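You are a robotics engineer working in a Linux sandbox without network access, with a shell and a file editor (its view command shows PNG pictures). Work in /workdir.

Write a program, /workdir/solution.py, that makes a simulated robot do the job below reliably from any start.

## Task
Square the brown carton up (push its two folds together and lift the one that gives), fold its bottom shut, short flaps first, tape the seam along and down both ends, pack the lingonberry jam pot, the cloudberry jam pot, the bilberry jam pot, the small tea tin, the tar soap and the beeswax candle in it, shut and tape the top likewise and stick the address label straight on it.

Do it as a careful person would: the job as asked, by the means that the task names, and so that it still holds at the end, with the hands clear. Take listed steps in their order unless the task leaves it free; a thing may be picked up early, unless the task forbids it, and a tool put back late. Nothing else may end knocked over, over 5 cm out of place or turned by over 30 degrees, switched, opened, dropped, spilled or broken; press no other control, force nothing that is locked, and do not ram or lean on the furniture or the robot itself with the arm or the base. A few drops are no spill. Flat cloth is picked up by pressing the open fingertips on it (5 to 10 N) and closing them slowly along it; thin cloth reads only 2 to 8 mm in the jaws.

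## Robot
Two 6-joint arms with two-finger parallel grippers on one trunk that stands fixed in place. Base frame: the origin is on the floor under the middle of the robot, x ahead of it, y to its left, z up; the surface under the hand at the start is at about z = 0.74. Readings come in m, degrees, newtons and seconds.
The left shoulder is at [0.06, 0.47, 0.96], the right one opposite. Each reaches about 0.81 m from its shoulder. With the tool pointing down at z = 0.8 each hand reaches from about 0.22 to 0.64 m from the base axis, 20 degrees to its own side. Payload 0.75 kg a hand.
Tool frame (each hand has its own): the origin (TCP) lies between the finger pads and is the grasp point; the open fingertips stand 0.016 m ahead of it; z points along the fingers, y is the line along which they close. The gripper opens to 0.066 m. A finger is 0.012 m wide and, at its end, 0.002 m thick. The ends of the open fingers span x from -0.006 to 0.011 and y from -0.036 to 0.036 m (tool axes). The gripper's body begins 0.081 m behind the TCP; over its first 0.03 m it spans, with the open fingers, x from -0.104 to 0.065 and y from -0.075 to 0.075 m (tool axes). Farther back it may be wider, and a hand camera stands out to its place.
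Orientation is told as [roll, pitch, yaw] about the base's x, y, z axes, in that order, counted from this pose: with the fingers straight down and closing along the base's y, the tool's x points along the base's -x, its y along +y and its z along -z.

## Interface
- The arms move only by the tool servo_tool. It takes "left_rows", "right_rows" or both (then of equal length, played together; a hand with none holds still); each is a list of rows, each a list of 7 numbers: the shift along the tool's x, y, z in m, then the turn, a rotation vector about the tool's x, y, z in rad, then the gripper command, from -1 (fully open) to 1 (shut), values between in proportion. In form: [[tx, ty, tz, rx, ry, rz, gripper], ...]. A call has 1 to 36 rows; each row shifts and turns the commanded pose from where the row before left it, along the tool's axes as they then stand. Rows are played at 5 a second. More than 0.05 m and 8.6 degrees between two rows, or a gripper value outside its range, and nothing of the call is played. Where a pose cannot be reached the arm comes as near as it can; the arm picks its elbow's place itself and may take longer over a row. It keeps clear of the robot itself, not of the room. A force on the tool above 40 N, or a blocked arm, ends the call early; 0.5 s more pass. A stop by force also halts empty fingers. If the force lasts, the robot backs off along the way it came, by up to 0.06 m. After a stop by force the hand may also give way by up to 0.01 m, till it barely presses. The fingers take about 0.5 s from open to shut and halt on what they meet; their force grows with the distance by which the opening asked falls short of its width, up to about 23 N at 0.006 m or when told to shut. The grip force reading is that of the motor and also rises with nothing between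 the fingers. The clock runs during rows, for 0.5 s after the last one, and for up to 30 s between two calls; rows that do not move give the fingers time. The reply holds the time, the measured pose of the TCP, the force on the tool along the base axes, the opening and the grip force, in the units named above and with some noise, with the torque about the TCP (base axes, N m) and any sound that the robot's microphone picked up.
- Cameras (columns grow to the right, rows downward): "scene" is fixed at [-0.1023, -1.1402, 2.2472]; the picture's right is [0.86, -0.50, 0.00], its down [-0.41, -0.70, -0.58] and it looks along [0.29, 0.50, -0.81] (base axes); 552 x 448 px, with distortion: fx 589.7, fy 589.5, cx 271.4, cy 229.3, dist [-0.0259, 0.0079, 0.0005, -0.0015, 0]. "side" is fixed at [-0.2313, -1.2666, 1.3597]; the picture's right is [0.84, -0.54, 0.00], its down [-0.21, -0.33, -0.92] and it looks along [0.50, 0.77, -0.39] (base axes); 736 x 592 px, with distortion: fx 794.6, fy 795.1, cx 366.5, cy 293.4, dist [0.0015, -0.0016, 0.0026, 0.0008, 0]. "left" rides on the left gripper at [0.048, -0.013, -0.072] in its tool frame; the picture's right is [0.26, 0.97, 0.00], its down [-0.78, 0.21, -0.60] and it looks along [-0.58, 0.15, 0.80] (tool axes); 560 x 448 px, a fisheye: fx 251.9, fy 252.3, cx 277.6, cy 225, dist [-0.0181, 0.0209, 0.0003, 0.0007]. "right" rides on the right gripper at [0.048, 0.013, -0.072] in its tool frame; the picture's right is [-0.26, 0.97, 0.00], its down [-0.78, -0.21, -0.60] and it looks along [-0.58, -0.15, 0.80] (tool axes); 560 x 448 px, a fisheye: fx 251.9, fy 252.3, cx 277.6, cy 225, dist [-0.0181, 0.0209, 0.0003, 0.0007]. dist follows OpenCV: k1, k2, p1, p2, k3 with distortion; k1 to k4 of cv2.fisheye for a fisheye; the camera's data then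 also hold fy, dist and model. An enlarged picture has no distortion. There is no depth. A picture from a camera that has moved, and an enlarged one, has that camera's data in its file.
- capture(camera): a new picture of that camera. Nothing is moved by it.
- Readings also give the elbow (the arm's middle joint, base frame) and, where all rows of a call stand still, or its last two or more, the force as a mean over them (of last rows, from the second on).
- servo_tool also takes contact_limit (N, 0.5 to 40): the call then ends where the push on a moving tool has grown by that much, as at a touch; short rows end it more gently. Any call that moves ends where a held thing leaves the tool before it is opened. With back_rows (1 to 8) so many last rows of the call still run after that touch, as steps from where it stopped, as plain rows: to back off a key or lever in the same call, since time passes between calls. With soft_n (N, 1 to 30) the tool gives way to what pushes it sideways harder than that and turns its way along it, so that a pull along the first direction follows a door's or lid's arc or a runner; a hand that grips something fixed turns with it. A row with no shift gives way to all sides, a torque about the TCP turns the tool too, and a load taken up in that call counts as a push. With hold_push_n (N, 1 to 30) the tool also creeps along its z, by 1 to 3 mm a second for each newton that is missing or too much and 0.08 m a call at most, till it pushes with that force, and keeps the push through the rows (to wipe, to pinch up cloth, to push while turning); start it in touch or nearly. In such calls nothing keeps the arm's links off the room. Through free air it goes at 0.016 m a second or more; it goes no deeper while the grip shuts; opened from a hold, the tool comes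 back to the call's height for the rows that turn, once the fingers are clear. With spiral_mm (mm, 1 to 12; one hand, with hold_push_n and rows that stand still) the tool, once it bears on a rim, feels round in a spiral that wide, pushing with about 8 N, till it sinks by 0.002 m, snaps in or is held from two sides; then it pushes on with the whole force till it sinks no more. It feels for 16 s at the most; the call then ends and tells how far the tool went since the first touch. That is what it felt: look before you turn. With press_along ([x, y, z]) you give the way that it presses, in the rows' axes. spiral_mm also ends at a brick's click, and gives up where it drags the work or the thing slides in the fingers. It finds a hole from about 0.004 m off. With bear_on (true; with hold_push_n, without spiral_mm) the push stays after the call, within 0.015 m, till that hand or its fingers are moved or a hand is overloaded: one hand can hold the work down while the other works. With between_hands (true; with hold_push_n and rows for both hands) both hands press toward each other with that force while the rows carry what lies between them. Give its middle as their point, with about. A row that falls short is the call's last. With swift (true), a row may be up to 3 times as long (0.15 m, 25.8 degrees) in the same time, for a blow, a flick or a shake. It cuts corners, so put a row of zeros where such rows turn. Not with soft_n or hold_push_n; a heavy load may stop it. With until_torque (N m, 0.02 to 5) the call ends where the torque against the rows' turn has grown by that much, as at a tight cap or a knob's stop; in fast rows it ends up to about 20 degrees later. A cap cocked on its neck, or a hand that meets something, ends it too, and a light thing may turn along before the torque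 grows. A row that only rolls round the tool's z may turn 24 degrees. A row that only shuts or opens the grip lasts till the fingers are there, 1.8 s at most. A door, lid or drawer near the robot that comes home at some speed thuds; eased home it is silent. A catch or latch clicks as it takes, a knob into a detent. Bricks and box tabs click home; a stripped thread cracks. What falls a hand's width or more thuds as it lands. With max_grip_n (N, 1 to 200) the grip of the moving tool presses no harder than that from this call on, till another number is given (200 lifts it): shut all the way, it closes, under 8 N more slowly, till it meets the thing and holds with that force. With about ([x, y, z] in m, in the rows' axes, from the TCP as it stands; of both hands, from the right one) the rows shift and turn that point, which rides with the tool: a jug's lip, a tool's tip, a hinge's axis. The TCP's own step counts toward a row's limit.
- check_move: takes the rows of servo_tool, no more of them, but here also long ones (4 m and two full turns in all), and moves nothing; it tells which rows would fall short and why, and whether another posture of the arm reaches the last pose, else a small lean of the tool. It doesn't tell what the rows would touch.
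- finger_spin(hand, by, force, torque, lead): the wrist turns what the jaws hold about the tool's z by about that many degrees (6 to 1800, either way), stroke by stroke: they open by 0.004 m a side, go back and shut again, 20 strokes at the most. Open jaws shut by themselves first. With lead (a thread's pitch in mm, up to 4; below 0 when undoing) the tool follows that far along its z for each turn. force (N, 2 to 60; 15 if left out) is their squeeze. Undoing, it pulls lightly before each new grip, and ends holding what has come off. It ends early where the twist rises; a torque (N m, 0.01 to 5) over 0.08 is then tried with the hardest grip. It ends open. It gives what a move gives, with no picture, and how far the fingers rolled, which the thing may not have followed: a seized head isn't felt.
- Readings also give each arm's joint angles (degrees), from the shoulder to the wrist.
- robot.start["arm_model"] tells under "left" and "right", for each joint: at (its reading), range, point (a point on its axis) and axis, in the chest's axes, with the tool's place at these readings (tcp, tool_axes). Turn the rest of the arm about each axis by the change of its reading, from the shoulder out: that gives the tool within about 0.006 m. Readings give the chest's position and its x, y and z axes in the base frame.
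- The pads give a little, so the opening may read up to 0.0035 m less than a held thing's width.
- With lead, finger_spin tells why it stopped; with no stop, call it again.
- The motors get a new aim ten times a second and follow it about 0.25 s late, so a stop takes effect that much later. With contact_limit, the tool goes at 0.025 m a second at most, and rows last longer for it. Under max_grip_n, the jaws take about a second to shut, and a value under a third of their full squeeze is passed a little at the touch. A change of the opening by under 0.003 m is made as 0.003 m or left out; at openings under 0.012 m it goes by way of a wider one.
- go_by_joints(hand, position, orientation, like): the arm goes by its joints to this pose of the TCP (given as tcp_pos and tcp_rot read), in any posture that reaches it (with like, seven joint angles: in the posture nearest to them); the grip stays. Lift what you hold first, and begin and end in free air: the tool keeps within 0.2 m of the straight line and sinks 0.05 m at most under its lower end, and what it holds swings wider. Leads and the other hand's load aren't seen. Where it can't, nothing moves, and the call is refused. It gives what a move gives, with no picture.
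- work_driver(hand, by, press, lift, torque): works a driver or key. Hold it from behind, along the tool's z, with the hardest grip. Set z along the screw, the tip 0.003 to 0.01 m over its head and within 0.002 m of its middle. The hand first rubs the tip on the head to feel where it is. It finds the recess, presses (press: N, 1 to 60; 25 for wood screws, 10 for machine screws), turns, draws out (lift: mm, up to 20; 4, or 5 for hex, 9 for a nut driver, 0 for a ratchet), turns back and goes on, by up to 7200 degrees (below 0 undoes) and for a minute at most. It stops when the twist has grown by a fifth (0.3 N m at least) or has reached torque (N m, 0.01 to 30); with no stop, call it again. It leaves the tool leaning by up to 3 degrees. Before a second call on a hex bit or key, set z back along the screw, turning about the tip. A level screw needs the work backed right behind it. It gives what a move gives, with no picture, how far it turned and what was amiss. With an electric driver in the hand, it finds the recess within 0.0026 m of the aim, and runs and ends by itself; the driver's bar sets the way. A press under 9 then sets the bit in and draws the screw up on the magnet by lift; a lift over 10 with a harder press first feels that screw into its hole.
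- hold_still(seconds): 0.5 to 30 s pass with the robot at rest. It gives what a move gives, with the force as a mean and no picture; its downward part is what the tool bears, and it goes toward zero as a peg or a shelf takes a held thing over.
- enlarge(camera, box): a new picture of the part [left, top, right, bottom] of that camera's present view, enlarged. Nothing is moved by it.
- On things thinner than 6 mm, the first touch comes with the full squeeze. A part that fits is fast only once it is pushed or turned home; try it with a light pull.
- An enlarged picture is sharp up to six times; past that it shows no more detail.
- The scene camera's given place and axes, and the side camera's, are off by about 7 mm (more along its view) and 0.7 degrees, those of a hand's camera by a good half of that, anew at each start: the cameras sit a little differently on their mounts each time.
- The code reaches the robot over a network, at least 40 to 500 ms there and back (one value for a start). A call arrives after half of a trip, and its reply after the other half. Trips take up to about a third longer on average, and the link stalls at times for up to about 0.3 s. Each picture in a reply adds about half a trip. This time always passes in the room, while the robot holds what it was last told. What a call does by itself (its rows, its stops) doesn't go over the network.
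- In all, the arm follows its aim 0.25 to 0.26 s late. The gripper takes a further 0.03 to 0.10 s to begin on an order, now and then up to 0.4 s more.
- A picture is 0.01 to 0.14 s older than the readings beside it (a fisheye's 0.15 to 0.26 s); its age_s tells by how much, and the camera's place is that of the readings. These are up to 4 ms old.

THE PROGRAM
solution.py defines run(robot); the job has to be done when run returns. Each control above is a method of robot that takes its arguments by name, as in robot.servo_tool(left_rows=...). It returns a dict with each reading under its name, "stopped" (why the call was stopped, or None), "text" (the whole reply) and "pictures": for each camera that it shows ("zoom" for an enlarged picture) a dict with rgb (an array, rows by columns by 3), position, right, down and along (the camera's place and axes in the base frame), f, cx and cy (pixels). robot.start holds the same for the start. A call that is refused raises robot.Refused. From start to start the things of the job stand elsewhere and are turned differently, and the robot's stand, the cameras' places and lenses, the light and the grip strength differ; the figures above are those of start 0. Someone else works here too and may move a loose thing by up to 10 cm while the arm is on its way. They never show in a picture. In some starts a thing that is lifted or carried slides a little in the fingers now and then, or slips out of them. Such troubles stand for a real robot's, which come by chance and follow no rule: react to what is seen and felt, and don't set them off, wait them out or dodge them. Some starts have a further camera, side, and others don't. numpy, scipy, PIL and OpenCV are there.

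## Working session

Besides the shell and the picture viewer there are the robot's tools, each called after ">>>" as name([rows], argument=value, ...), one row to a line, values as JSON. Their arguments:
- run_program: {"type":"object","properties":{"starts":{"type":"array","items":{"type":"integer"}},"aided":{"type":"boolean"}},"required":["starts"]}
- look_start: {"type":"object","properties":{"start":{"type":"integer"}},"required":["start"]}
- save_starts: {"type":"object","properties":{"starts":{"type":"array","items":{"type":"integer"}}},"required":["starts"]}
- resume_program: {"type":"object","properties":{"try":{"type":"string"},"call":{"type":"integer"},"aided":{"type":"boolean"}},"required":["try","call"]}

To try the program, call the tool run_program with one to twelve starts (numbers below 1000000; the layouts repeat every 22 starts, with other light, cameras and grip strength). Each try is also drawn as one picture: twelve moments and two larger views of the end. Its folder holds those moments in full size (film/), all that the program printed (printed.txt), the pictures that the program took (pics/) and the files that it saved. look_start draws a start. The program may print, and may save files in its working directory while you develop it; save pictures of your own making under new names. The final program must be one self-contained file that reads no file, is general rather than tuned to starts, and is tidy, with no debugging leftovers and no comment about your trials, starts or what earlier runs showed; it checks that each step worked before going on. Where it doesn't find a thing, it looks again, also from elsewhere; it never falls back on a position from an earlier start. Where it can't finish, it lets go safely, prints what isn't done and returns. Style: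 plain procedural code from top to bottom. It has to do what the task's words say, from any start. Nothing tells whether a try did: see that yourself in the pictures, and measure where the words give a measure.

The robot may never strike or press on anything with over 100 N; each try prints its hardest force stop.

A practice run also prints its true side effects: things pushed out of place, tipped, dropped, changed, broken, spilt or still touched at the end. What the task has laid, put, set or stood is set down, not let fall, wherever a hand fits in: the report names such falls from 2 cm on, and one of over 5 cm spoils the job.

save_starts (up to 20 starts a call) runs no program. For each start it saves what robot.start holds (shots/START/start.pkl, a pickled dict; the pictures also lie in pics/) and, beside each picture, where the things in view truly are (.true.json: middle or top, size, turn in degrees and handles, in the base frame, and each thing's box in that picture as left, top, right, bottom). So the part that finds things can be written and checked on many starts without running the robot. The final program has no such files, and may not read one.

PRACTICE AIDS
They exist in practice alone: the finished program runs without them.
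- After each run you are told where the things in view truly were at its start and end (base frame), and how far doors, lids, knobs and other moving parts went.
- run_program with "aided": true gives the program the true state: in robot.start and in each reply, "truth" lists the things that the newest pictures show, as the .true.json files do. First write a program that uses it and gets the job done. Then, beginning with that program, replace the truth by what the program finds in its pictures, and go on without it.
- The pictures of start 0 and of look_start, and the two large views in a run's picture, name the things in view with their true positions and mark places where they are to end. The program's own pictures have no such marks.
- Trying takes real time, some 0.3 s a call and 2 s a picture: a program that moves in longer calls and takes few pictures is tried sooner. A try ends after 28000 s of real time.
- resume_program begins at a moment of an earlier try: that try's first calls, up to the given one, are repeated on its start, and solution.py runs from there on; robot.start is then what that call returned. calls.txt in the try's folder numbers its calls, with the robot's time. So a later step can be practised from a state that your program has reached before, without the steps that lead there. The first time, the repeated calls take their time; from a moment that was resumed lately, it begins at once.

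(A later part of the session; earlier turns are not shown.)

```bash
cd /workdir && cat src/c_goods.py src/e_tape.py src/f_flip.py
```

```text
# ---------------------------------------------------------------- handling the goods

GOODS = {  # height and width in the fingers
    'lingonberry jam pot': (0.063, 0.048), 'cloudberry jam pot': (0.063, 0.048), 'bilberry jam pot': (0.063, 0.048),
    'small tea tin': (0.068, 0.05), 'tar soap': (0.026, 0.044), 'beeswax candle': (0.058, 0.042)}
SOAP = 'tar soap'


def hand_outline(opening):
    """Points on the hand, in the tool's axes."""
    points = []
    for z, x0, x1, y in ((0.016, -0.005, 0.009, 0.003), (-0.005, -0.011, 0.015, 0.012), (-0.026, -0.018, 0.022, 0.021),
                         (-0.047, -0.025, 0.028, 0.029)):
        points += [(x, s * (y + opening / 2), z) for x in (x0, x1) for s in (-1, 1)]
    points += [(x, y, z) for x in (-0.035, 0.027) for y in np.linspace(-0.075, 0.075, 5) for z in (-0.068, -0.1)]
    for x, z in ((0.065, -0.066), (0.065, -0.088), (-0.064, -0.113), (-0.102, -0.096), (-0.112, -0.13)):
        points += [(x, y, z) for y in (-0.023, 0.023)]
    points += [(x, y, z) for x, y in ((0.032, 0), (-0.032, 0), (0, 0.032), (0, -0.032)) for z in (-0.13, -0.17, -0.21)]
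    return np.array(points)


HAND_OUTLINE = {OPEN: hand_outline(0.066), SHUT: hand_outline(0)}


def block(centre, az, length, width, rounding, height):
    """An upright block: half its length and width, grown by rounding."""
    return vec(centre[0], centre[1], az, length, width, rounding, TABLE + height)


def good_block(name):
    centre, az = S['goods'][name]
    height, width = GOODS[name]
    return block(centre, az, 0.033, 0.022, 0, height) if name == SOAP else block(centre, 0, 0, 0, width / 2, height)


def fixtures():
    """The gun, the label on its feeder, the robot's stand and the leaning sheet."""
    (gun, gun_az), (label, label_az), (sheet, sheet_az) = S['gun'], S['label'], S['sheet']
    blocks = [block(gun + 0.033 * heading(gun_az), 0, 0, 0, 0.056, 0.058), block(gun, gun_az, 0.155, 0.04, 0, 0.05),
              block(label + 0.026 * heading(label_az), label_az, 0.06, 0.06, 0, 0.076),
              block(label, label_az, 0.057, 0.038, 0, 0.076), block(vec(-0.13, 0), 0, 0.3, 0.7, 0, 0.093)]
    return blocks + [block(sheet + (0.2 + 0.5 * h) * heading(sheet_az), sheet_az, 0.2, 0.22, 0, h + 0.04)
                     for h in np.arange(0, 0.3, 0.04)]


def obstacles(but=None):
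    """All that stands on the table; the carton comes last."""
    blocks = fixtures() + [good_block(name) for name in S['goods'] if name != but]
    if 'box' in S:
        return blocks + [block(*S['box'], LONG + 0.005, SHORT + 0.005, 0, S['crease'] + FLAP)]
    (O, az), angle = S['carton'], math.radians(S['wall angle'])
    return blocks + [block(O + 0.075 * math.cos(angle) * heading(az), az, 0.107 + 0.075 * abs(math.cos(angle)), 0.123, 0, 0.009 + 0.15 * math.sin(angle))]


def clearance(points, blocks):
    """How far each point is from the nearest block."""
    B = np.array(blocks)
    d = points[:, None, :2] - B[:, :2]
    cos, sin = np.cos(np.radians(B[:, 2])), np.sin(np.radians(B[:, 2]))
    u, v = np.abs(d[..., 0] * cos + d[..., 1] * sin) - B[:, 3], np.abs(d[..., 1] * cos - d[..., 0] * sin) - B[:, 4]
    flat = np.hypot(np.maximum(u, 0), np.maximum(v, 0)) + np.minimum(np.maximum(u, v), 0) - B[:, 5]
    return np.maximum(flat, points[:, None, 2] - B[:, 6]).min(axis=1)


def room_for(pose, blocks):
    return clearance(HAND_OUTLINE[SHUT if SHUT in pose[2:] else OPEN] @ pose[1].T + pose[0], blocks).min()


def grasps(hand, name, centre, az, tilt, depth, slack=0):
    """The ways to hold a good that stands at a place, best first. The jaws may be askew on the soap by slack."""
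    blocks, found = obstacles(but=name), []
    turns = [(a, 0) for a in range(-180, 180, 15)]
    if name == SOAP and az is not None:
        turns = [(az + half + askew, askew) for half in (0, 180) for askew in range(-slack, slack + 1, 8)]
    for a, askew in turns:
        pose = (centre + (GOODS[name][0] - depth) * Z, pointing(a, 90 - tilt))
        easy = min(max(ease(reach, q) for q in qs) for reach, qs in (postures(hand, *raised(pose, h)) for h in (0, 0.07)))
        room = room_for(pose, blocks) if easy > 2 else 0
        if room > 0.007:
            found.append((min(room, 0.035) + 0.0005 * (min(easy, 25) - abs(askew)), pose))
    return sorted(found, key=lambda g: -g[0])


def carry_path(name, first, last):
    """The lowest clear way from one grasp to another."""
    blocks = obstacles(but=name)
    for height in (0.025, 0.055, 0.115, 0.22):
        path = [raised(first, height), *between(raised(first, height), raised(last, height), 24)]
        feet = np.array([p * vec(1, 1, 0) + (TABLE + height + 0.008) * Z for p, R in path[1:-1]])
        if clearance(feet, blocks).min() > 0.045 and min(room_for(pose, blocks) for pose in path[3:-3]) > 0.02:
            break
    return [first, path[0], path[12], path[-1], last]


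def plan_shift(name, spots, usable=lambda centre, az: True):
    """A hand and a path that take a good to the first of the spots that will do."""
    centre, az = S['goods'][name]
    depths = {tilt: 0.003 + tilt / 9000 if name == SOAP else 0.012 + tilt / 9000 for tilt in (0, 15, 30, 45, 60)}
    picks = {(h, t): grasps(h, name, centre, az, t, depths[t], 24)[:4] for t in depths for h in HANDS}
    for spot in spots:
        plans = []
        for (hand, tilt), options in picks.items():
            puts = grasps(hand, name, spot, None, tilt, depths[tilt]) if options else []
            plans += [(min(a[0], b[0]) + 0.2 * max(a[0], b[0]) - 0.0003 * tilt - 0.001 * steps_for(a[1], b[1], 1, 20), hand, a[1], b[1])
                      for a in options for b in puts]
        for _, hand, first, last in sorted(plans, key=lambda plan: -plan[0])[:25]:
            if usable(spot, azimuth(last[1][:, 1]) - 90):
                path = carry_path(name, first, last)
                if best_posture(hand, [hover(first), *path, hover(last)])[0] > 1:
                    return hand, path
    return None


def hover(grasp, distance=0.17):
    """The pose from which the hand comes down to a grasp."""
    p, R = grasp[:2]
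    return p + distance * unit(Z - R[:, 2]), R, OPEN


def park(hand):
    """Take a hand out of the other one's way."""
    pose = (SHOULDER[hand] + vec(0.3, -0.15 if hand == 'left' else 0.0, 0.1), STRAIGHT_DOWN, OPEN)
    if np.linalg.norm(tool(hand)[0] - pose[0]) > 0.03:
        travel(hand, pose)


def pick_up(hand, name, path):
    """Look at a good from close by and grip it. Tells whether it is in the hand."""
    park('left' if hand == 'right' else 'right')
    before, before_az = S['goods'][name]
    p, R = path[0]
    travel(hand, hover(path[0]), *path)
    go(hand, hover(path[0], 0.09))
    find_good(hand, name)
    centre, az = S['goods'].get(name, (None, None))
    if centre is None or np.linalg.norm(centre - before) > 0.03 or (name == SOAP and abs(wrap(az - before_az, 180)) > 20):
        lift_off(hand)
        return False
    pose = (p + centre - before, turn(Z, wrap(az - before_az, 180) if name == SOAP else 0) @ R)
    go(hand, hover(pose, 0.04))
    trim(hand)
    if go(hand, pose, speed=0.08) and tool(hand)[0][2] < pose[0][2] + 0.009:
        set_grip(hand, SHUT, rest=5)
        if holding(hand, name):
            return True
        set_grip(hand, OPEN)
    lift_off(hand)
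    return False


def back_off(hand, name):
    """Draw the open hand back from a good and see where that stands."""
    pose = S['aim'][hand]
    go(hand, hover(pose, 0.09))
    find_good(hand, name)
    go(hand, hover(pose))


def holding(hand, name):
    return abs(gap(hand) - GOODS[name][1]) < 0.007


def lift_good(hand, name, pose):
    if not go(hand, pose, speed=0.1) or not holding(hand, name):
        return False
    trim(hand, gain=0.6)
    return True


def shift_good(name, spots, usable=lambda centre, az: True):
    """Try to set a good down at another spot on the table."""
    plan = plan_shift(name, spots, usable)
    if plan is None:
        raise GiveUp(f'no way to move the {name}')
    hand, path = plan
    if not pick_up(hand, name, path):
        return
    put = path[-1]
    if lift_good(hand, name, path[1]) and go(hand, *path[2:-1], raised(put, 0.02), speed=0.13) and holding(hand, name):
        trim(hand)
        go(hand, put, speed=0.05)
        S['goods'][name] = (put[0] * vec(1, 1, 0) + TABLE * Z, azimuth(put[1][:, 1]) - 90)
    set_grip(hand, OPEN, rest=3)
    back_off(hand, name)


def free_spots(name, keep_out=()):
    """The places on the table where a good could stand with room for the fingers."""
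    spots = S['table']
    spots = spots[clearance(spots, obstacles(but=name)) > 0.052]
    return spots[clearance(spots, keep_out) > 0.028] if len(keep_out) else spots


def work_area():
    """What the hands and the carton sweep over till the box is packed."""
    (O, az), (P, pop_az), (W, box_az) = S['carton'], S['pop place'], S['box place']
    start, goal, askew = O + 0.075 * heading(az), P + 0.075 * heading(pop_az), wrap(az - pop_az)
    margin = np.interp(abs(askew), [7, 30], [0.01, 0.04])
    zones = [block(start + s * (goal - start), az, 0.19, 0.13, 0, 1) for s in np.linspace(0.2, 1, 5)]
    zones += [block(goal, pop_az + s * askew, 0.18, 0.123, margin, 1) for s in np.linspace(0, 1, 6)]
    return zones + [block(P + 0.055 * heading(pop_az), pop_az, 0.325, 0.1, 0, 1),
                    block(P - 0.2 * heading(pop_az + 90), pop_az, 0.1, 0.2, 0, 1),
                    block(W - 0.05 * heading(box_az + 90), box_az, 0.095, 0.34, 0, 1),
                    block(W - 0.07 * heading(box_az + 90), box_az, LONG + 0.05, SHORT + 0.12, 0, 1)]


def clear_work_area():
    for _ in range(14):
        zones = work_area()
        blocking = [name for name, (centre, _) in S['goods'].items() if clearance(centre[None], zones)[0] < 0.018]
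        if not blocking:
            return
        for name in sorted(blocking, key=lambda n: -S['goods'][n][0][1]):
            spots = free_spots(name, zones + [block(*obstacles()[-1][:2][None], S['carton'][1], 0.182, 0.123, 0.07, 1)])
            room = np.minimum(clearance(spots, obstacles(but=name)), 0.08)
            out_of_reach = np.linalg.norm((spots - SHOULDER['right'])[:, :2], axis=1) > 0.58
            order = np.argsort(0.4 * np.linalg.norm(spots - S['goods'][name][0], axis=1) - 4 * room + 0.3 * out_of_reach)
            spots = spots[np.r_[order[:3], order[3::8]]]
            if plan_shift(name, spots):
                shift_good(name, spots)
                break
        else:
            break
    raise GiveUp('the goods could not be moved out of the way')


# ---------------------------------------------------------------- packing

SLOTS = dict(zip(GOODS, ((1, -1), (-1, -1), (1, 1), (-1, 1), (0, 1), (0, -1))))  # along and across the box


def packing_hold(name):
    """The lean that lifts the hand's camera bracket over the flaps, and how deep the fingers reach down the good."""
    return (28, -0.004) if name == SOAP else (12, 0.003)


def plan_packing(name, centre, az):
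    """The right hand's path that takes a good into its slot. The hand rolls to reach into the corners."""
    c, box_az = S['box']
    e, f = axes_of(box_az)
    (along, across), (tilt, depth) = SLOTS[name], packing_hold(name)
    hold = GOODS[name][0] - depth
    level = pointing(box_az + 90 * across, 90 - tilt)
    R = turn(f, -20 * along) @ level
    slot = c + 0.048 * along * e + 0.034 * across * f + (0.022 + 0.94 * hold if along else 0.013 + hold) * Z
    entry = slot * vec(1, 1, 0) - 0.008 * across * f - 0.008 * along * e + (TABLE + LOW + FLAP + 0.025 + hold) * Z
    for _, first in grasps('right', name, centre, az, tilt, depth)[:8]:
        top = hover(first, (entry[2] - first[0][2]) * 0.98)[:2]
        a0 = azimuth(first[1][:, 1]) - 90
        for swing in sorted(wrap(box_az + 90 * across - a0) + vec(0, -360, 360), key=abs)[:2]:
            way = [(top[0] + s * (entry - top[0]), pointing(a0 + s * swing, 90 - tilt)) for s in (0.25, 0.5, 0.75, 1)]
            path = [first, raised(first, 0.03), top, *way, (entry, R), (entry * vec(1, 1, 0) + (slot[2] + 0.03) * Z, R), (slot, R)]
            if best_posture('right', path)[0] > 1:
                return path
    return None


def pack_good(name, path):
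    if not pick_up('right', name, path):
        return
    if lift_good('right', name, path[1]) and go('right', *path[2:-2], speed=0.15) and holding('right', name):
        trim('right', free=Z)
        go('right', path[-2], speed=0.1)
        trim('right')
        go('right', path[-1], speed=0.05)
        set_grip('right', grip_for(GOODS[name][1] + 0.01), rest=3)
        peek(LOW)
        go('right', path[-2], raised(path[-3], 0.02), speed=0.1)
        del S['goods'][name]
    set_grip('right', OPEN, rest=0)


def pack():
    for name in GOODS:
        for _ in range(6):
            if name not in S['goods']:
                break
            path = plan_packing(name, *S['goods'][name])
            if path:
                pack_good(name, path)
                find_box(LOW, 'packing')
                continue
            spots = free_spots(name, [block(*S['box'], LONG + 0.05, SHORT + 0.08, 0, 1)])
            spots = spots[np.argsort(np.linalg.norm(spots[:, :2] - vec(0.36, -0.01), axis=1))[:40]]
            shift_good(name, spots, lambda centre, az: plan_packing(name, centre, az) is not None)
        else:
            raise GiveUp(f'the {name} is not packed')


def choose_places():
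    """Where the carton is popped open and where the box stands: in both arms' reach and clear of what must stay."""
    edge, gun_y = S['table'][:, 0].min() - 0.035, S['gun'][0][1]
    fixed, y = fixtures(), max(-0.18, gun_y + 0.4)
    far_edge = np.array([(0.123, s, TABLE) for s in np.arange(-0.27, 0.23, 0.02)])
    for x in np.arange(np.clip(S['carton'][0][0], edge + 0.12, 0.42), 0.305, -0.005):
        if clearance(far_edge + vec(x, y, 0), fixed).min() > 0.025:
            break
    S['pop place'] = (vec(x, y, TABLE), -87.0)
    for x in np.arange(max(0.37, edge + 0.112), edge + 0.11, -0.01):
        if clearance(vec(x + 0.14, -0.125, TABLE)[None], fixed)[0] > 0.05:
            break
    S['box place'] = (vec(x, -0.12, TABLE), -2.0)
    S['packing place'] = (vec(max(0.37, x), -0.25, TABLE), -2.0)
# ---------------------------------------------------------------- taping

GUN_GRIP, GUN_ROLLER = vec(-0.054, -0.0175, -0.008), vec(0.1485, -0.0505, 0.006)  # in the gun's axes, from its middle
GUN_HEIGHT = 0.029
GUN_IN_HAND = pointing(0, 49, 180)  # the gun swivels in the fingers till its handle rests on the gripper


def gun_grasp(pitch, twist=0):
    middle, az = S['gun']
    return middle + GUN_HEIGHT * Z + turn(Z, az) @ GUN_GRIP, pointing(az + twist, pitch, 180)


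def easiest_gun_path(pitch, extra=()):
    """The way down to the gun's handle, turned as little as the wrist allows."""
    paths = [[raised(gun_grasp(pitch, t), h) for h in (0.16, 0.08, 0)] for t in (0, -2, 2, -4, 4, -6, 6, -8, 8)]
    return max(paths, key=lambda path: min(best_posture('right', path)[0], 1))


def take_gun():
    path = easiest_gun_path(85)
    travel('right', (*path[0], OPEN), *path[1:])
    find_gun()
    path = easiest_gun_path(85)
    go('right', raised(path[2], 0.05))
    trim('right')
    go('right', path[2], speed=0.08)
    set_grip('right', SHUT, rest=5)
    go('right', raised(path[2], 0.1), speed=0.05, rest=0)
    go('right', raised(path[2], 0.24), speed=0.1)


def swing_gun(pose):
    """Carry the gun to a pose by turning the wrist's joints evenly, which keeps the gun hanging."""
    start, q0 = S['aim']['right'], joints('right')
    q1 = min(postures('right', *pose[:2])[1], key=lambda q: abs(q[4] - q0[4]))
    w0, w1 = (p - WRIST_TO_TCP * R[:, 2] for p, R, *_ in (start, pose))
    ways = []
    for s in np.linspace(0.1, 1, 10):
        w, q = w0 + s * (w1 - w0), q0 + s * (q1 - q0)
        R = pose_of('right', np.r_[postures('right', w - WRIST_TO_TCP * Z, STRAIGHT_DOWN)[1][0][:3], q[3:]])[1]
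        ways.append((w + WRIST_TO_TCP * R[:, 2], R))
    return go('right', *ways[:-1], pose, speed=0.15, rate=32)


def put_gun_back():
    path = easiest_gun_path(75)
    swing_gun(raised(path[2], 0.22))
    go('right', path[1], speed=0.08)
    trim('right', free=Z)
    go('right', raised(path[2], 0.01), speed=0.05)
    set_grip('right', OPEN)
    lift_off('right', 0.15)


def roller_pose(height, along, up, lean, across=0.0):
    """The hand's pose that has the roller's middle at a place over the seam, with the gun leaning back by lean."""
    c, az = S['box']
    e, f = axes_of(az)
    x, y = sloping(e, lean - 90), sloping(e, lean)
    G = np.c_[x, y, np.cross(x, y)]
    roller = c + along * e + (across + S['roller offset']) * f + (height + 0.002 + up) * Z
    return roller + G @ (GUN_GRIP - GUN_ROLLER), G @ GUN_IN_HAND


def roller_place(height):
    """Where the readings put the roller: along the seam and over the top."""
    p, R = tool('right')
    d = p + R @ GUN_IN_HAND.T @ (GUN_ROLLER - GUN_GRIP) - S['box'][0]
    return d @ heading(S['box'][1]), d[2] - height - 0.002


def settle_gun(pose, times=2, speed=0.05):
    for _ in range(times):
        if go('right', pose, speed=speed, rate=20):
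            trim('right')


def ripped():
    """How often tape was heard to come off the roll since the last asking."""
    count, S['heard'] = S['heard'].count('rip'), ''
    return count


def press_on_wall(height, side, up, lean):
    """Push the roller against an end wall, a little farther each time, till the tape takes."""
    e = heading(S['box'][1])
    ripped()
    for depth in np.arange(0, 0.046, 0.005):
        if not go('right', roller_pose(height, side * (LONG + 0.014 - depth), up, lean), speed=0.03):
            return False
        if ripped():
            return True
        trim('right', free=e, gain=0.6)
    return False


def roll_along(height, to, push):
    """Roll over the top with a steady push."""
    press_down('right', push, 0 * Z, rest=10)
    log('   down', roller_place(height), S['heard'])
    press_down('right', push, (to - roller_place(height)[0]) * heading(S['box'][1]), speed=0.04)
    log('   end', roller_place(height))
    return ripped()


def tape_seam(height):
    S['roller offset'] = 0.0
    go('left', lid_pose(height, -0.065, 0.02, -0.025))
    take_gun()
    swing_gun(roller_pose(height, 0.06, 0.07, 10, across=-0.2))
    go('right', roller_pose(height, 0.06, 0.07, 10))
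    settle_gun(roller_pose(height, 0.03, 0.035, 10))
    centre_roller(height)
    settle_gun(roller_pose(height, 0.14, 0.035, 20))
    centre_roller(height)
    settle_gun(roller_pose(height, 0.14, -0.012, 20))
    log('far wall', press_on_wall(height, 1, -0.012, 20))
    peek(height)
    wall = roller_place(height)[0]
    log('wall at', wall - LONG)
    go('right', roller_pose(height, wall + 0.003, 0.03, 15), roller_pose(height, wall - 0.022, 0.03, 10), speed=0.04, rate=15)
    log('top', roll_along(height, 0.01, 4))
    peek(height)
    go('left', lid_pose(height, -0.065, 0.02, 0.04), lid_pose(height, -0.04, -0.052, 0.04), lid_pose(height, -0.04, -0.052, 0.012))
    go('left', lid_pose(height, -0.04, -0.052, -0.025), speed=0.04)
    log('top', roll_along(height, -LONG, 3))
    peek(height)
    go('right', roller_pose(height, -LONG, 0.05, 10), speed=0.05)
    settle_gun(roller_pose(height, -0.14, 0.03, 62))
    centre_roller(height)
    settle_gun(roller_pose(height, -0.14, -0.018, 62))
    log('near wall', press_on_wall(height, -1, -0.018, 62))
    peek(height)
    go('right', roller_pose(height, -0.12, -0.035, 62), roller_pose(height, -0.122, -0.04, 35), speed=0.04, rate=20)
    log('cut', S['heard'])
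    go('right', roller_pose(height, -0.15, -0.03, 25), roller_pose(height, -0.15, 0.06, 15), speed=0.06, rate=20)
    shift('left', 0.07 * Z, 0.12 * Z + 0.1 * heading(S['box'][1] + 90))
    go('right', roller_pose(height, -0.05, 0.07, 10, across=-0.2))
    put_gun_back()
    peek(height)
# ---------------------------------------------------------------- turning the box over

def turn_over(aside):
    """Squeeze the long walls between the fingertips of both hands and roll them by half a turn."""
    c, az = S['box']
    f = heading(az + 90)

    def pose(hand, out, shifted, angle):
        side = 1 if hand == 'left' else -1
        R = turn(f, angle) @ pointing(az - 90 * side, 6 * np.cos(np.radians(angle)), 180)
        point = c + 0.117 * Z + shifted + side * (SHORT + 0.002 + out) * f
        return point - R @ vec(0.002, 0, 0.016), R, SHUT if hand == 'left' else OPEN

    def both(steps, trimmed=True, **options):
        done = move(*[[pose(h, outs[i], *rest) for outs, *rest in steps] for i, h in enumerate(HANDS)], **options)
        for hand in HANDS if done and trimmed else ():
            trim(hand, free=f if min(steps[-1][0]) < 0 else None, gain=0.8)
        return done

    squeeze, level, up = (-0.002, -0.022), 0 * Z, 0.1 * Z - aside * f
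    down = up - 0.147 * Z
    for hand in HANDS:
        travel(hand, pose(hand, 0.05, 0.1 * Z, 0), pose(hand, 0, level, 0), *[pose(hand, 0, up, a) for a in (0, 90, 180, 205)])
    both([((0.02, 0.03), 0.03 * Z, 0), ((0.015, 0.02), level, 0)])
    both([((0.015, -0.008), level, 0)], trimmed=False, speed=0.03)
    both([(squeeze, level, 0)], speed=0.03)
    done = both([(squeeze, 0.1 * Z, 0)], speed=0.06) and both([(squeeze, up, 0)], speed=0.06)
    for angles in ((15, 30, 45), (60, 75, 90), (105, 120, 135), (150, 165, 180), (195, 205, 190, 180)):
        done = done and both([(squeeze, up, a) for a in angles], rate=30)
        peek(0.15)
    done = done and both([(squeeze, down + 0.03 * Z, 180)], speed=0.06)
    done = done and both([(squeeze, down, 180)], trimmed=False, speed=0.04)
    for hand in HANDS:
        S['bias'][hand] = S['bias'][hand] * 0.5
    for out in (0.025 * f, 0.035 * f + 0.03 * Z, 0.02 * f + 0.14 * Z):
        move(*[[(S['aim'][h][0] + side * (out @ f) * f + out[2] * Z, S['aim'][h][1])] for h, side in zip(HANDS, (1, -1))],
             speed=0.08, rest=0)
    S['box'], S['crease'] = (c - aside * f, az), LOW


def set_box(c, az, height):
    """Pinch the open box's right wall from above and slide the box to a place."""
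    def pinch(centre, box_az):
        return centre - SHORT * heading(box_az + 90) + (height + 0.003) * Z, pointing(box_az), OPEN

    first, last = pinch(*S['box']), pinch(c, az)
    travel('right', raised(first, 0.13), first, last)
    go('right', raised(first, 0.1))
    trim('right')
    go('right', first, speed=0.08)
    set_grip('right', SHUT)
    go('right', last[:2], speed=0.06, rate=20)
    trim('right', free=Z)
    go('right', last[:2])
    set_grip('right', -0.2)
    lift_off('right', 0.13)
    S['box'] = (c, az)
```

```bash
cd /workdir && cat dev/aid.py dev/x.py dev/mk.py dev/ALL dev/fl.sh dev/lg.sh dev/src.py dev/dryall.sh
```

```text
# ================= development wrapper (not part of the final program)
import pickle, json, time, sys, traceback
DEV = {'n': 0, 'T': {}}
def log(*a):
    with open('log.txt', 'a') as f: print(*a, file=f)
_call = call
def call(name, **args):
    DEV['n'] += 1
    try: r = _call(name, **args)
    except Exception as e:
        log(f"[{DEV['n']}] {name} REFUSED", e); raise
    if r.get('truth'):
        DEV['last'] = {t['name'].replace('brown carton ', ''): t for t in r['truth']}; DEV['T'].update(DEV['last'])
    for c, p in r.get('pictures', {}).items():
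        f = f"p{DEV['n']:03d}_{DEV.get('stage')}_{args.get('camera')}"
        cv2.imwrite(f + '.png', p['rgb'][..., ::-1])
        d = {k: (v.tolist() if hasattr(v, 'tolist') else v) for k, v in p.items() if k != 'rgb'}
        d['truth'] = r.get('truth'); d['now'] = {k: np.asarray(v).tolist() for k, v in S['now'].items() if k.startswith(HANDS)}
        json.dump(d, open(f + '.json', 'w'))
    extra = [l[:150] for l in r['text'].split('\n') if not l.startswith(('t:', 'left_', 'right_', 'chest', 'left joints allow', 'right joints allow', 'stops so far'))]
    if extra and name not in ('capture', 'enlarge'): log(f"[{DEV['n']}] !!", extra)
    return r
def show(h, tag=''):
    r = S['now']; p, R = tool(h); a = S['aim'][h]
    log(f"[{DEV['n']}] t{r['t']:.0f} {tag} {h[0]} p", p.round(3), 'e', ((p - a[0]) * 1000).round().astype(int), np.degrees(rotvec_of(R @ a[1].T)).round().astype(int), 'b', (S['bias'][h][:3] * 1000).round().astype(int),
        'F', np.round(r[h + '_force']).astype(int), 'gap %.0f' % (gap(h) * 1000), 'j', joints(h).round().astype(int))
def where():
    return '/'.join(f'{f.name}:{f.lineno}' for f in traceback.extract_stack()[:-2] if f.name not in ('go', 'shift', 'set_grip', '<lambda>'))[-34:].split('/')[-1]
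_move, _travel = move, travel
def move(left=None, right=None, **k):
    for h, w in zip(HANDS, (left, right)):
        if w:
            e = ease_along(h, joints(h), [S['aim'][h]] + list(w))
            if e < 0: log('   LOW EASE %.0f' % e, h, where())
    ok = _move(left, right, **k)
    for h, w in zip(HANDS, (left, right)):
        if w: show(h, where())
    return ok
def travel(h, *ways):
    e = best_posture(h, ways)[0]
    if e < 0: log('   LOW EASE (travel) %.0f' % e, h, where())
    _travel(h, *ways); show(h, 'T ' + where())
_detour = detour
def detour(*a):
    r = _detour(*a)
    if any(r): log('   detour', a[0], r)
    return r
def snap(P, size=0.4, cams=('side',)):
    for c in cams:
        if c not in DEV['cams']: c = 'scene'
        p = DEV['cams'][c]; d = np.asarray(P) - p['position']; z = d @ p['along']
        u = p['cx'] + p['f'] * (d @ p['right']) / z; v = p['cy'] + p['f'] * (d @ p['down']) / z; k = p['f'] * size / z / 2
        W, H = (736, 592) if c == 'side' else (552, 448)
        u, v = np.clip(u, 20, W - 20), np.clip(v, 20, H - 20)
        call('enlarge', camera=c, box=[int(max(0, u - k * 1.2)), int(max(0, v - k)), int(min(W, u + k * 1.2)), int(min(H, v + k))])
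    T = DEV.get('last', {}); b = T.get('brown carton', {})
    log('  @%d' % DEV['n'], ' '.join(''.join(w[0] for w in k.split()[:2]).replace('bw', 'K').replace('lw', 'L').replace('rw', 'R') + '=%.0f' % t['now'] for k, t in sorted(T.items()) if 'now' in t), b.get('centre'), b.get('yaw'), b.get('tilt'))
def run(robot):
    begin(robot)
    if RESUME:
        s, d = pickle.loads(RESUME); S.update(s); DEV.update(d)
    else:
        DEV['cams'] = {k: {a: b for a, b in v.items() if a != 'rgb'} for k, v in robot.start['pictures'].items()}
        DEV['T'] = {t['name'].replace('brown carton ', ''): t for t in robot.start.get('truth') or []}
    for name in STAGES:
        DEV['stage'] = name.split('(')[0]; log('==== ', name, DEV['n'], 't%.0f' % S['now']['t'], time.strftime('%H:%M:%S'))
        try: eval(name if '(' in name else name + '()')
        except GiveUp as e:
            log('GAVE UP', e); print('GAVE UP', name, e); break
        except Exception:
            log(traceback.format_exc()); print(traceback.format_exc()[-600:]); break
        s = {k: v for k, v in S.items() if k != 'robot'}; s['now'] = {k: v for k, v in s['now'].items() if k != 'pictures'}
        pickle.dump((s, DEV), open(f"state_{DEV['n']}.pk", 'wb'))
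    log('==== end', DEV['n'], 't%.0f' % S['now']['t'], time.strftime('%H:%M:%S'))
OFFS={0:(0,-.035),1:(0,0),2:(-.05,.03),3:(0,0),4:(-.02,.08),5:(-.045,-.04),6:(.0,.13),7:(-.045,-.09),8:(0,0),9:(.03,.1),10:(.03,-.07),11:(0,.15),12:(.05,.15),13:(0,-.1),14:(.01,.1),15:(.02,-.1),16:(.04,.04),17:(-.02,.07),18:(.05,.15),19:(-.01,.02),20:(-.02,.02),21:(-.01,-.03)}
def flat(t): return vec(*t['centre'][:2],TABLE)
def peek(height): snap(S['box'][0]+height*Z,0.4)
SURVEY=(('left',0.34,0.28,90),('left',0.42,0.18,72),('left',0.33,0.04,90),('right',0.34,-0.8,90),('right',0.42,-0.62,72),('right',0.34,-0.5,90),('right',0.42,-0.27,72),('right',0.34,-0.17,90))
def survey():
    S.update({'goods':{},'gun':(vec(5,5,0),0),'label':(vec(5,5,0),0),'sheet':(vec(5,5,0),0),'carton':(vec(5,5,0),0),'wall angle':2})
    for h,x,y,pitch in SURVEY:
        travel(h,(vec(x,y,1.05),pointing(0,pitch))); call('capture',camera=h)
    park('left'); park('right'); call('capture',camera='scene')
    T=DEV['T']
    if 'red tape gun' not in T or 'brown carton' not in T:
        for y in (-0.7,-0.55,-0.3,-0.15): snap(vec(0.48,y,0.77),0.25)
    S['goods']={n:(flat(T[n]),T[n]['yaw']) for n in GOODS}
    S['gun']=(flat(T['red tape gun']),T['red tape gun']['yaw']); S['label']=(flat(T['address label']),T['address label']['yaw']+90)
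    S['carton']=(flat(T['brown carton']),T['brown carton']['yaw'])
    dx=np.clip(S['label'][0][0]-0.605,-.05,.05); dy=np.clip((S['label'][0][1]+0.02+S['gun'][0][1]+0.66)/2,-.1,.15)
    S['sheet']=(vec(0.7+dx,-0.36+dy,TABLE),0.)
    S['table']=np.array([(x,y,TABLE) for x in np.arange(0.25+dx+0.035,0.72,0.015) for y in np.arange(-0.9+dy,0.29+dy-0.035,0.015)])
    choose_places(); log('places',S['pop place'],S['box place'],'gun',S['gun'],'carton',S['carton'])
def find_good(hand,name):
    call('capture',camera=hand)
    if name not in DEV['last']: snap(S['goods'][name][0]+0.03*Z,0.15)
    t=DEV['T'][name]; log('  ',name,t['centre'],t['yaw'],'tilt',t.get('tilt'),name in DEV['last']); S['goods'][name]=(flat(t),t['yaw'])
def find_gun():
    call('capture',camera='right')
    if 'red tape gun' not in DEV['last']: snap(S['gun'][0],0.2)
    t=DEV['T']['red tape gun']; S['gun']=(flat(t),t['yaw']); log('   gun',t['centre'],t['yaw'],t['tilt'])
def look_at(hand,target,az,pitch,distance):
    R=pointing(az,pitch); travel(hand,(target-distance*R[:,2],R,OPEN)); return call('capture',camera=hand)
def root():
    L=DEV['last']
    if 'brown carton' in L: return L['brown carton']
    t=L['inside']; return dict(yaw=t['yaw'],centre=np.array(t['top'])+0.042*heading(t['yaw']+90))
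def find_carton():
    O,az=S['carton']; m=O+0.075*heading(az)
    travel('right',(vec(m[0]-0.02,m[1],1.03),pointing(0),OPEN)); call('capture',camera='right'); call('capture',camera='scene'); snap(O,0.4)
    t=root(); S['carton']=(flat(t),t['yaw']); log('   carton',S['carton'][0].round(3),S['carton'][1])
def find_tube():
    O,az=S['carton']; look_at('right',O+0.08*Z,az+140,45,0.28); call('capture',camera='scene'); snap(O+0.07*Z,0.4)
    t=DEV['T']['brown carton']; S['carton']=(flat(t),t['yaw']); S['wall angle']=DEV['T']['right wall']['now']
def find_box(height,state):
    c,az=S['box']; P=c+(height-0.01)*Z
    if state in('open','taped'): look_at('left',P,az-90,52,0.26)
    if state!='packing': look_at('right',P,az+90,52,0.26)
    else: call('capture',camera='right')
    if state in('left','held'): call('capture',camera='left')
    if state!='packing': call('capture',camera='scene')
    snap(P,0.4); T=DEV['T']; t=T['brown carton']; k=T['back wall']
    c=(flat(t)+flat(k))/2; az=wrap(t['yaw'],180); S['box']=(c,az); log('   box',state,c.round(3),az)
    side='bottom' if height==HIGH else 'top'; names=dict(zip(('far','near','left','right'),('left','right','front','back') if height==HIGH else ('left','right','back','front')))
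    S['flaps']={k:T.get(f'{n} {side} flap',{'now':0})['now'] for k,n in names.items()}; log('   flaps',S['flaps'])
    if abs(t['tilt']-90)>6: raise GiveUp('box tipped')
def centre_roller(height):
    call('capture',camera='left'); c,az=S['box']; a,b=roller_place(height); snap(c+a*heading(az)+(height+0.07)*Z,0.3,('scene','side'))
    t=DEV['last'].get('red tape gun')
    if t:
        y=(vec(*t['centre'])-c)@heading(az+90)-0.1415*np.cos(np.radians(t['tilt'])); S['roller offset']-=y
        log('   true lateral %.0f tilt %d -> offset %.0f'%(y*1000,t['tilt'],S['roller offset']*1000))
def peek_carton(): snap(S['carton'][0]+0.07*Z,0.4)
def sq():
    for h in (0.007,0.004,0.009):
        ok=pop_open(h); log('GAVE WAY',ok,h); peek_carton()
        if ok: break
        lift_off('right'); lift_off('left'); find_carton()
    fold_over(); find_tube()
def st(): stand_up(*S['box place']); find_box(HIGH,'open'); rebox()
def flip():
    find_box(HIGH,'taped'); c,az=S['box']; turn_over(float(np.clip(c[1]-S['gun'][0][1]-0.42,-0.03,0.08))); find_box(LOW,'open')
def rebox(place='box place'):
    (c,az),(W,waz)=S['box'],S[place]
    if np.linalg.norm(c-W)>0.015 or abs(az-waz)>5: park('left'); set_box(W,waz,S['crease']); find_box(S['crease'],'open')
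# mk.py 'stage;stage' [run call] : builds solution.py = src/*.py + dev/aid.py + dev/x.py ; mk.py final : src only
import sys,glob
src='\n\n'.join(open(f).read() for f in sorted(glob.glob('/workdir/src/*.py')))
if sys.argv[1]!='final':
    res=None
    if len(sys.argv)>2:
        f,=glob.glob(f'/workdir/runs/{sys.argv[2] if chr(95) in sys.argv[2] else sys.argv[2]+chr(42)}/state_{sys.argv[3]}.pk'); res=open(f,'rb').read(); print(f)
    src+=open('/workdir/dev/aid.py').read()+'\n'+open('/workdir/dev/x.py').read()+open('/workdir/dev/exp.py').read()+f"\nSTAGES={sys.argv[1].split(';')!r}\nRESUME={res!r}\n"
open('/workdir/solution.py','w').write(src)
survey;clear_work_area;place_carton;sq;st;shut_flaps(HIGH);tape_seam(HIGH);flip;rebox('packing place');pack;rebox;shut_flaps(LOW);tape_seam(LOW)
#!/bin/bash
# fl.sh rundir pattern n : compact log part
/workdir/dev/lg.sh $1 "${4:-shut_flaps}" | grep -A$3 -m1 "$2" | grep -v -E 'detour|travel:|look_at' | sed -E 's/[a-z_]+:([0-9]+)/\1/; s/ [a-z]*t=[-0-9]*//g; s/ gap [0-9]*//; s/ t[0-9]+ / /; s/ [KL]=[0-9]*//g'
#!/bin/bash
# compact log of a run dir (default newest): lg.sh [dir] [from-pattern]
d=${1:-$(ls -d /workdir/runs/* | tail -1)}; [ -d "$d" ] || d=/workdir/runs/$1
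sed -n "/${2:-====}/,\$p" $d/log.txt | sed -E 's/ +/ /g; s/\[ /[/g; s/ \]/]/g; s/([ [-])0\./\1./g; s/ j \[.*//; s/ b \[[^]]*\]//; s/; the commanded pose is now the measured one//' | cut -c1-220
import glob,sys,numpy as np
exec('\n'.join(open(f).read() for f in sorted(glob.glob('/workdir/src/*.py'))))
np.set_printoptions(precision=3,suppress=True,linewidth=160)
def easy(h,ways): return round(max(ease_along(h,q,ways) for q in postures(h,*ways[0][:2])[1]))
cd /workdir; python3 dev/mk.py "$(cat dev/ALL)" && (python3 dev/dry.py $(seq 0 10) > /tmp/a.txt 2>&1 & python3 dev/dry.py $(seq 11 21) > /tmp/b.txt 2>&1; wait; cat /tmp/a.txt /tmp/b.txt | grep -v '^GAVE' | sed 's/MOVE //g; s/  */ /g; s/0\././g; s/\[ /[/g; s/LOW EASE/E/g; s/==== end//; s/ [0-9:]*$//'| cut -c1-700)
```

```bash
cd /workdir && ls runs | tail -12; ls runs/080_start14 | head -80 | tr '\n' ' '; echo; sed -n '1,75p' runs/080_start14/log.txt | sed -E 's/ +/ /g; s/\[ /[/g; s/ \]/]/g; s/([ [-])0\./\1./g' | cut -c1-200
```

```text
076_start2
076_start8
077_start1
078_start1
078_start11
078_start13
078_start8
079_start1
079_start11
079_start14
079_start8
080_start14
calls.txt film film.png log.txt p187_shut_flaps_right.json p187_shut_flaps_right.png p188_shut_flaps_scene.json p188_shut_flaps_scene.png p189_shut_flaps_side.json p189_shut_flaps_side.png p199_shut_flaps_right.json p199_shut_flaps_right.png p200_shut_flaps_scene.json p200_shut_flaps_scene.png p201_shut_flaps_side.json p201_shut_flaps_side.png p209_shut_flaps_side.json p209_shut_flaps_side.png p211_shut_flaps_side.json p211_shut_flaps_side.png p215_shut_flaps_right.json p215_shut_flaps_right.png p216_shut_flaps_left.json p216_shut_flaps_left.png p217_shut_flaps_scene.json p217_shut_flaps_scene.png p218_shut_flaps_side.json p218_shut_flaps_side.png p221_shut_flaps_right.json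 p221_shut_flaps_right.png p222_shut_flaps_left.json p222_shut_flaps_left.png p223_shut_flaps_scene.json p223_shut_flaps_scene.png p224_shut_flaps_side.json p224_shut_flaps_side.png p229_shut_flaps_side.json p229_shut_flaps_side.png p235_shut_flaps_right.json p235_shut_flaps_right.png p236_shut_flaps_left.json p236_shut_flaps_left.png p237_shut_flaps_scene.json p237_shut_flaps_scene.png p238_shut_flaps_side.json p238_shut_flaps_side.png p241_tape_seam_right.json p241_tape_seam_right.png p242_tape_seam_side.json p242_tape_seam_side.png p253_tape_seam_left.json p253_tape_seam_left.png p254_tape_seam_scene.json p254_tape_seam_scene.png p255_tape_seam_side.json p255_tape_seam_side.png p258_tape_seam_left.json p258_tape_seam_left.png p259_tape_seam_scene.json p259_tape_seam_scene.png p260_tape_seam_side.json p260_tape_seam_side.png p270_tape_seam_side.json p270_tape_seam_side.png p274_tape_seam_side.json p274_tape_seam_side.png p279_tape_seam_side.json p279_tape_seam_side.png p283_tape_seam_left.json p283_tape_seam_left.png p284_tape_seam_scene.json p284_tape_seam_scene.png p285_tape_seam_side.json p285_tape_seam_side.png p298_tape_seam_side.json p298_tape_seam_side.png p309_tape_seam_side.json p309_tape_seam_side.png p313_flip_left.json p313_flip_left.png 
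==== shut_flaps(HIGH) 179 t310 22:12:25
 detour right (0.06, 0)
[180] t313 travel:255 r p [.366 -.28 1.159] e [-2 0 -8] [0 1 0] b [0 0 0] F [-7 0 -5] gap 66 j [13 -8 88 36 90 -72]
[181] t316 T crease_short_flap:848 r p [.505 -.103 1.067] e [-2 -2 -11] [-1 1 0] b [0 0 0] F [-5 -8 -1] gap 66 j [52 21 74 -48 56 -23]
[182] t317 crease_short_flap:849 r p [.506 -.101 1.029] e [0 0 -4] [0 1 0] b [0 0 0] F [2 2 4] gap 66 j [52 23 80 -53 50 -15]
[183] t323 crease_short_flap:850 r p [.445 -.106 .92] e [-2 -3 -5] [-1 0 0] b [0 0 0] F [-2 -4 3] gap 65 j [52 26 86 -28 53 -27]
[184] t327 crease_short_flap:851 r p [.442 -.1 1.077] e [0 3 -25] [-2 1 0] b [0 0 0] F [2 2 -5] gap 66 j [59 15 82 -51 61 -17]
 detour right (0.06, 0)
[185] t328 travel:255 r p [.443 -.099 1.142] e [1 4 -19] [-2 1 0] b [0 0 0] F [0 -2 -5] gap 66 j [59 14 70 -47 68 -27]
[186] t331 T look_at:1225 r p [.383 -.279 1.098] e [3 1 -9] [-1 1 0] b [0 0 0] F [10 2 2] gap 66 j [12 -4 95 37 84 -82]
 @189 bb=0 K=92 fb=-0 lb=58 L=88 rb=-0 R=88 [.382, -.047, .864] -180.0 90
 box far [.38 -.124 .74] .0
 flaps {'far': 57.7, 'near': -.0, 'left': -.1, 'right': .1}
 detour right (0.06, .06)
[190] t334 travel:255 r p [.379 -.28 1.159] e [-1 0 -8] [0 1 0] b [0 0 0] F [-7 0 -6] gap 66 j [12 -4 84 37 93 -75]
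[192] t339 travel:267 r p [.297 -.11 1.085] e [0 0 -2] [0 1 0] b [0 0 0] F [-1 1 5] gap 66 j [83 6 108 -80 79 21]
[192] t339 T crease_short_flap:848 r p [.297 -.11 1.085] e [0 0 -2] [0 1 0] b [0 0 0] F [-1 1 5] gap 66 j [83 6 108 -80 79 21]
[193] t340 crease_short_flap:849 r p [.298 -.11 1.041] e [0 0 -1] [0 1 0] b [0 0 0] F [-1 2 4] gap 66 j [83 10 112 -82 78 30]
[194] t347 crease_short_flap:850 r p [.382 -.114 .92] e [-7 6 4] [1 0 1] b [0 0 0] F [-8 -6 11] gap 65 j [61 14 116 -75 35 37]
[195] t351 crease_short_flap:851 r p [.363 -.117 1.097] e [1 0 -17] [-2 1 0] b [0 0 0] F [1 0 -6] gap 66 j [72 3 104 -76 65 19]
 detour right (0.06, .06)
[196] t352 travel:255 r p [.364 -.114 1.156] e [2 3 -18] [-2 1 0] b [0 0 0] F [1 0 -5] gap 66 j [72 2 95 -72 68 8]
[198] t357 travel:267 r p [.383 -.284 1.098] e [3 0 -9] [-1 1 0] b [0 0 0] F [10 1 4] gap 66 j [11 -5 96 37 83 -81]
[198] t357 T look_at:1225 r p [.383 -.284 1.098] e [3 0 -9] [-1 1 0] b [0 0 0] F [10 1 4] gap 66 j [11 -5 96 37 83 -81]
 @201 bb=0 K=93 fb=0 lb=58 L=87 rb=55 R=87 [.387, -.047, .864] 180.0 90
 box far [.384 -.124 .74] .0
 flaps {'far': 57.6, 'near': 55.3, 'left': .2, 'right': .1}
[202] t361 travel:257 l p [.38 .04 1.096] e [1 0 -11] [1 1 0] b [0 0 0] F [-4 4 -3] gap 0 j [-44 18 66 -29 72 52]
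[203] t363 T begin_left_flap:867 l p [.461 .028 1.052] e [-1 -1 -5] [1 0 0] b [0 0 0] F [2 -1 3] gap 0 j [-32 27 89 -102 56 -62]
 detour right (0.06, 0)
[204] t364 travel:255 r p [.38 -.285 1.159] e [0 -1 -8] [0 1 0] b [0 0 0] F [-8 -1 -6] gap 66 j [11 -5 85 37 92 -75]
[205] t368 T begin_left_flap:872 r p [.388 -.111 1.054] e [0 -1 -3] [0 1 0] b [0 0 0] F [1 2 4] gap 66 j [65 5 105 -68 52 21]
[206] t370 begin_left_flap:873 l p [.463 -.051 1.012] e [1 0 -5] [1 0 0] b [0 0 0] F [0 -1 4] gap 0 j [-40 38 76 -106 48 -62]
[206] t370 begin_left_flap:873 r p [.388 -.111 1.004] e [0 0 -4] [0 0 0] b [0 0 0] F [1 3 4] gap 66 j [65 9 110 -75 49 32]
[207] t372 begin_left_flap:876 l p [.464 -.053 1.006] e [2 1 18] [-2 0 0] b [-1 0 4] F [0 0 12] gap 0 j [-40 40 77 -110 50 -57]
[208] t377 begin_left_flap:877 r p [.408 -.115 .9] e [5 1 12] [1 -1 1] b [0 0 3] F [-3 -6 14] gap 66 j [52 16 108 -38 26 -3]
 @209 bb=0 K=93 fb=2 lb=100 L=87 rb=107 R=87 [.387, -.047, .864] 180.0 90
[210] t381 begin_left_flap:879 l p [.464 -.094 .994] e [2 2 17] [-2 0 0] b [-1 0 4] F [-5 6 12] gap 0 j [-43 46 67 -110 46 -60]
 @211 bb=0 K=93 fb=34 lb=107 L=87 rb=110 R=87 [.387, -.048, .864] 180.0 90
[212] t383 begin_left_flap:881 r p [.399 -.125 .942] e [-5 -2 -16] [-2 1 1] b [0 0 3] F [0 0 -6] gap 66 j [52 11 106 -27 36 -16]
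[213] t386 begin_left_flap:882 r p [.406 -.264 1.102] e [3 2 -6] [0 0 0] b [0 0 3] F [7 4 3] gap 66 j [33 -13 103 -6 56 -50]
[214] t388 T look_at:1225 r p [.382 -.284 1.1] e [-2 -1 -7] [-1 1 0] b [0 0 0] F [-8 0 -5] gap 66 j [11 -6 97 37 83 -81]
 @218 bb=-1 K=93 fb=37 lb=88 lt=0 L=87 rb=82 [.387, -.047, .864] 180.0 90
 box left [.383 -.124 .74] .0
 flaps {'far': 88.4, 'near': 82.2, 'left': 36.6, 'right': -1.4}
[219] t394 fold_long_flaps:887 l p [.458 -.094 .926] e [3 -4 17] [-2 0 1] b [-1 0 4] F [9 -12 9] gap 0 j [-46 45 69 -86 30 -81]
[220] t395 T look_at:1225 r p [.382 -.284 1.101] e [-1 -1 -6] [-1 1 0] b [0 0 0] F [-5 -1 -2] gap 66 j [11 -6 96 37 83 -81]
 @224 bb=-1 K=93 fb=90 lb=90 lt=0 L=87 rb=90 [.382, -.015, .86] 180.0 88
 box left [.378 -.092 .74] .0
 flaps {'far': 90.0, 'near': 90.0, 'left': 90.3, 'right': -1.4}
[225] t399 travel:257 r p [.382 -.284 1.101] e [-1 0 -5] [0 1 0] b [0 0 0] F [-4 -1 -3] gap 0 j [11 -6 96 37 83 -81]
[226] t402 T fold_long_flaps:893 r p [.39 -.2 1.055] e [0 -1 -3] [0 0 0] b [0 0 0] F [2 0 3] gap 0 j [12 7 119 93 77 54]
[227] t404 fold_long_flaps:894 r p [.391 -.158 1.01] e [0 1 -3] [0 0 0] b [0 0 0] F [1 1 4] gap 0 j [19 14 119 99 73 46]
[228] !! ['stopped in row 23 (right hand): the force on the tool passed its limit at 47 N (the readings are from after the stop); the commanded pose is now the m']
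[228] t409 fold_long_flaps:896 r p [.4 -.084 .952] e [0 0 0] [0 0 0] b [0 0 0] F [4 2 2] gap 0 j [31 21 110 97 54 52]
 @229 bb=67 K=91 fb=90 lb=90 lt=1 L=89 rb=90 [.391, -.007, .86] 179.0 89
[230] t414 fold_long_flaps:898 l p [.325 -.098 .963] e [10 0 26] [-3 0 1] b [-1 0 4] F [-5 8 3] gap 0 j [-59 28 94 -119 21 -52]
[231] t416 fold_long_flaps:899 l p [.326 -.101 .937] e [12 -2 32] [-3 0 2] b [-1 0 4] F [-4 8 7] gap 0 j [-60 31 94 -125 22 -46]
[232] t418 fold_long_flaps:900 r p [.4 -.182 1.067] e [0 2 -4] [0 1 0] b [0 0 0] F [9 4 -1] gap 0 j [16 3 111 79 67 72]
[233] t419 travel:257 r p [.399 -.182 1.067] e [-1 2 -5] [0 1 0] b [0 0 0] F [7 3 -1] gap 66 j [16 3 111 78 67 72]
[234] t422 T look_at:1225 r p [.38 -.252 1.093] e [2 -1 -13] [-1 2 0] b [0 0 0] F [0 1 -5] gap 66 j [16 -4 96 37 80 -77]
 @238 bb=79 K=91 fb=79 lb=89 rb=89 rt=-1 R=89 [.371, -.004, .864] -172.0 90
 box held [.381 -.08 .74] 8.0
 flaps {'far': 89.2, 'near': 89.2, 'left': 78.9, 'right': 78.9}
==== tape_seam(HIGH) 238 t422 22:14:30
[239] t426 tape_seam:1029 l p [.328 -.102 .93] e [10 -6 33] [-4 0 1] b [-1 0 4] F [1 -1 5] gap 0 j [-62 32 95 -152 18 -25]
[240] t430 T take_gun:942 r p [.461 -.616 .919] e [0 1 -2] [0 0 0] b [0 0 0] F [2 -1 5] gap 66 j [-22 15 97 4 64 138]
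 @242 bb=82 K=91 fb=82 lb=89 rb=89 rt=-1 R=89 None None None
 gun [.507, -.583, .769] 19.0 0
[243] t433 take_gun:945 r p [.46 -.618 .809] e [-1 0 -2] [0 0 0] b [0 0 0] F [1 0 4] gap 66 j [-22 26 104 5 46 136]
[244] t435 take_gun:947 r p [.46 -.618 .76] e [-2 0 -1] [0 0 0] b [1 0 2] F [1 -1 4] gap 66 j [-22 33 105 5 39 135]
[245] t438 take_gun:948 r p [.46 -.618 .76] e [-2 0 -1] [0 0 -1] b [1 0 2] F [1 -1 6] gap 23 j [-22 33 105 5 39 136]
[246] t440 take_gun:949 r p [.455 -.614 .842] e [-7 3 -18] [1 3 0] b [1 0 2] F [0 1 -11] gap 22 j [-22 23 102 4 54 137]
[247] t443 take_gun:950 r p [.459 -.615 .98] e [-2 2 -21] [1 3 0] b [1 0 2] F [1 0 -11] gap 22 j [-21 14 88 3 78 139]
[249] t455 swing_gun:963 r p [.467 -.259 1.177] e [3 -2 -12] [-1 2 -1] b [1 0 2] F [-13 -1 -12] gap 22 j [8 12 65 48 93 -86]
```

```bash
cd /workdir && python3 dev/mont.py v/m.png 3 0.62 runs/080_start14/p218_shut_flaps_side.png runs/080_start14/p224_shut_flaps_side.png runs/080_start14/p229_shut_flaps_side.png runs/080_start14/p222_shut_flaps_left.png runs/080_start14/p221_shut_flaps_right.png runs/080_start14/p238_shut_flaps_side.png; cat dev/mont.py | head -5
```

```text
import sys, cv2, numpy as np
def mont(files, out, cols=3, scale=1.0, labels=None):
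    ims=[]
    for i,f in enumerate(files):
        im=cv2.imread(f) if isinstance(f,str) else f
```

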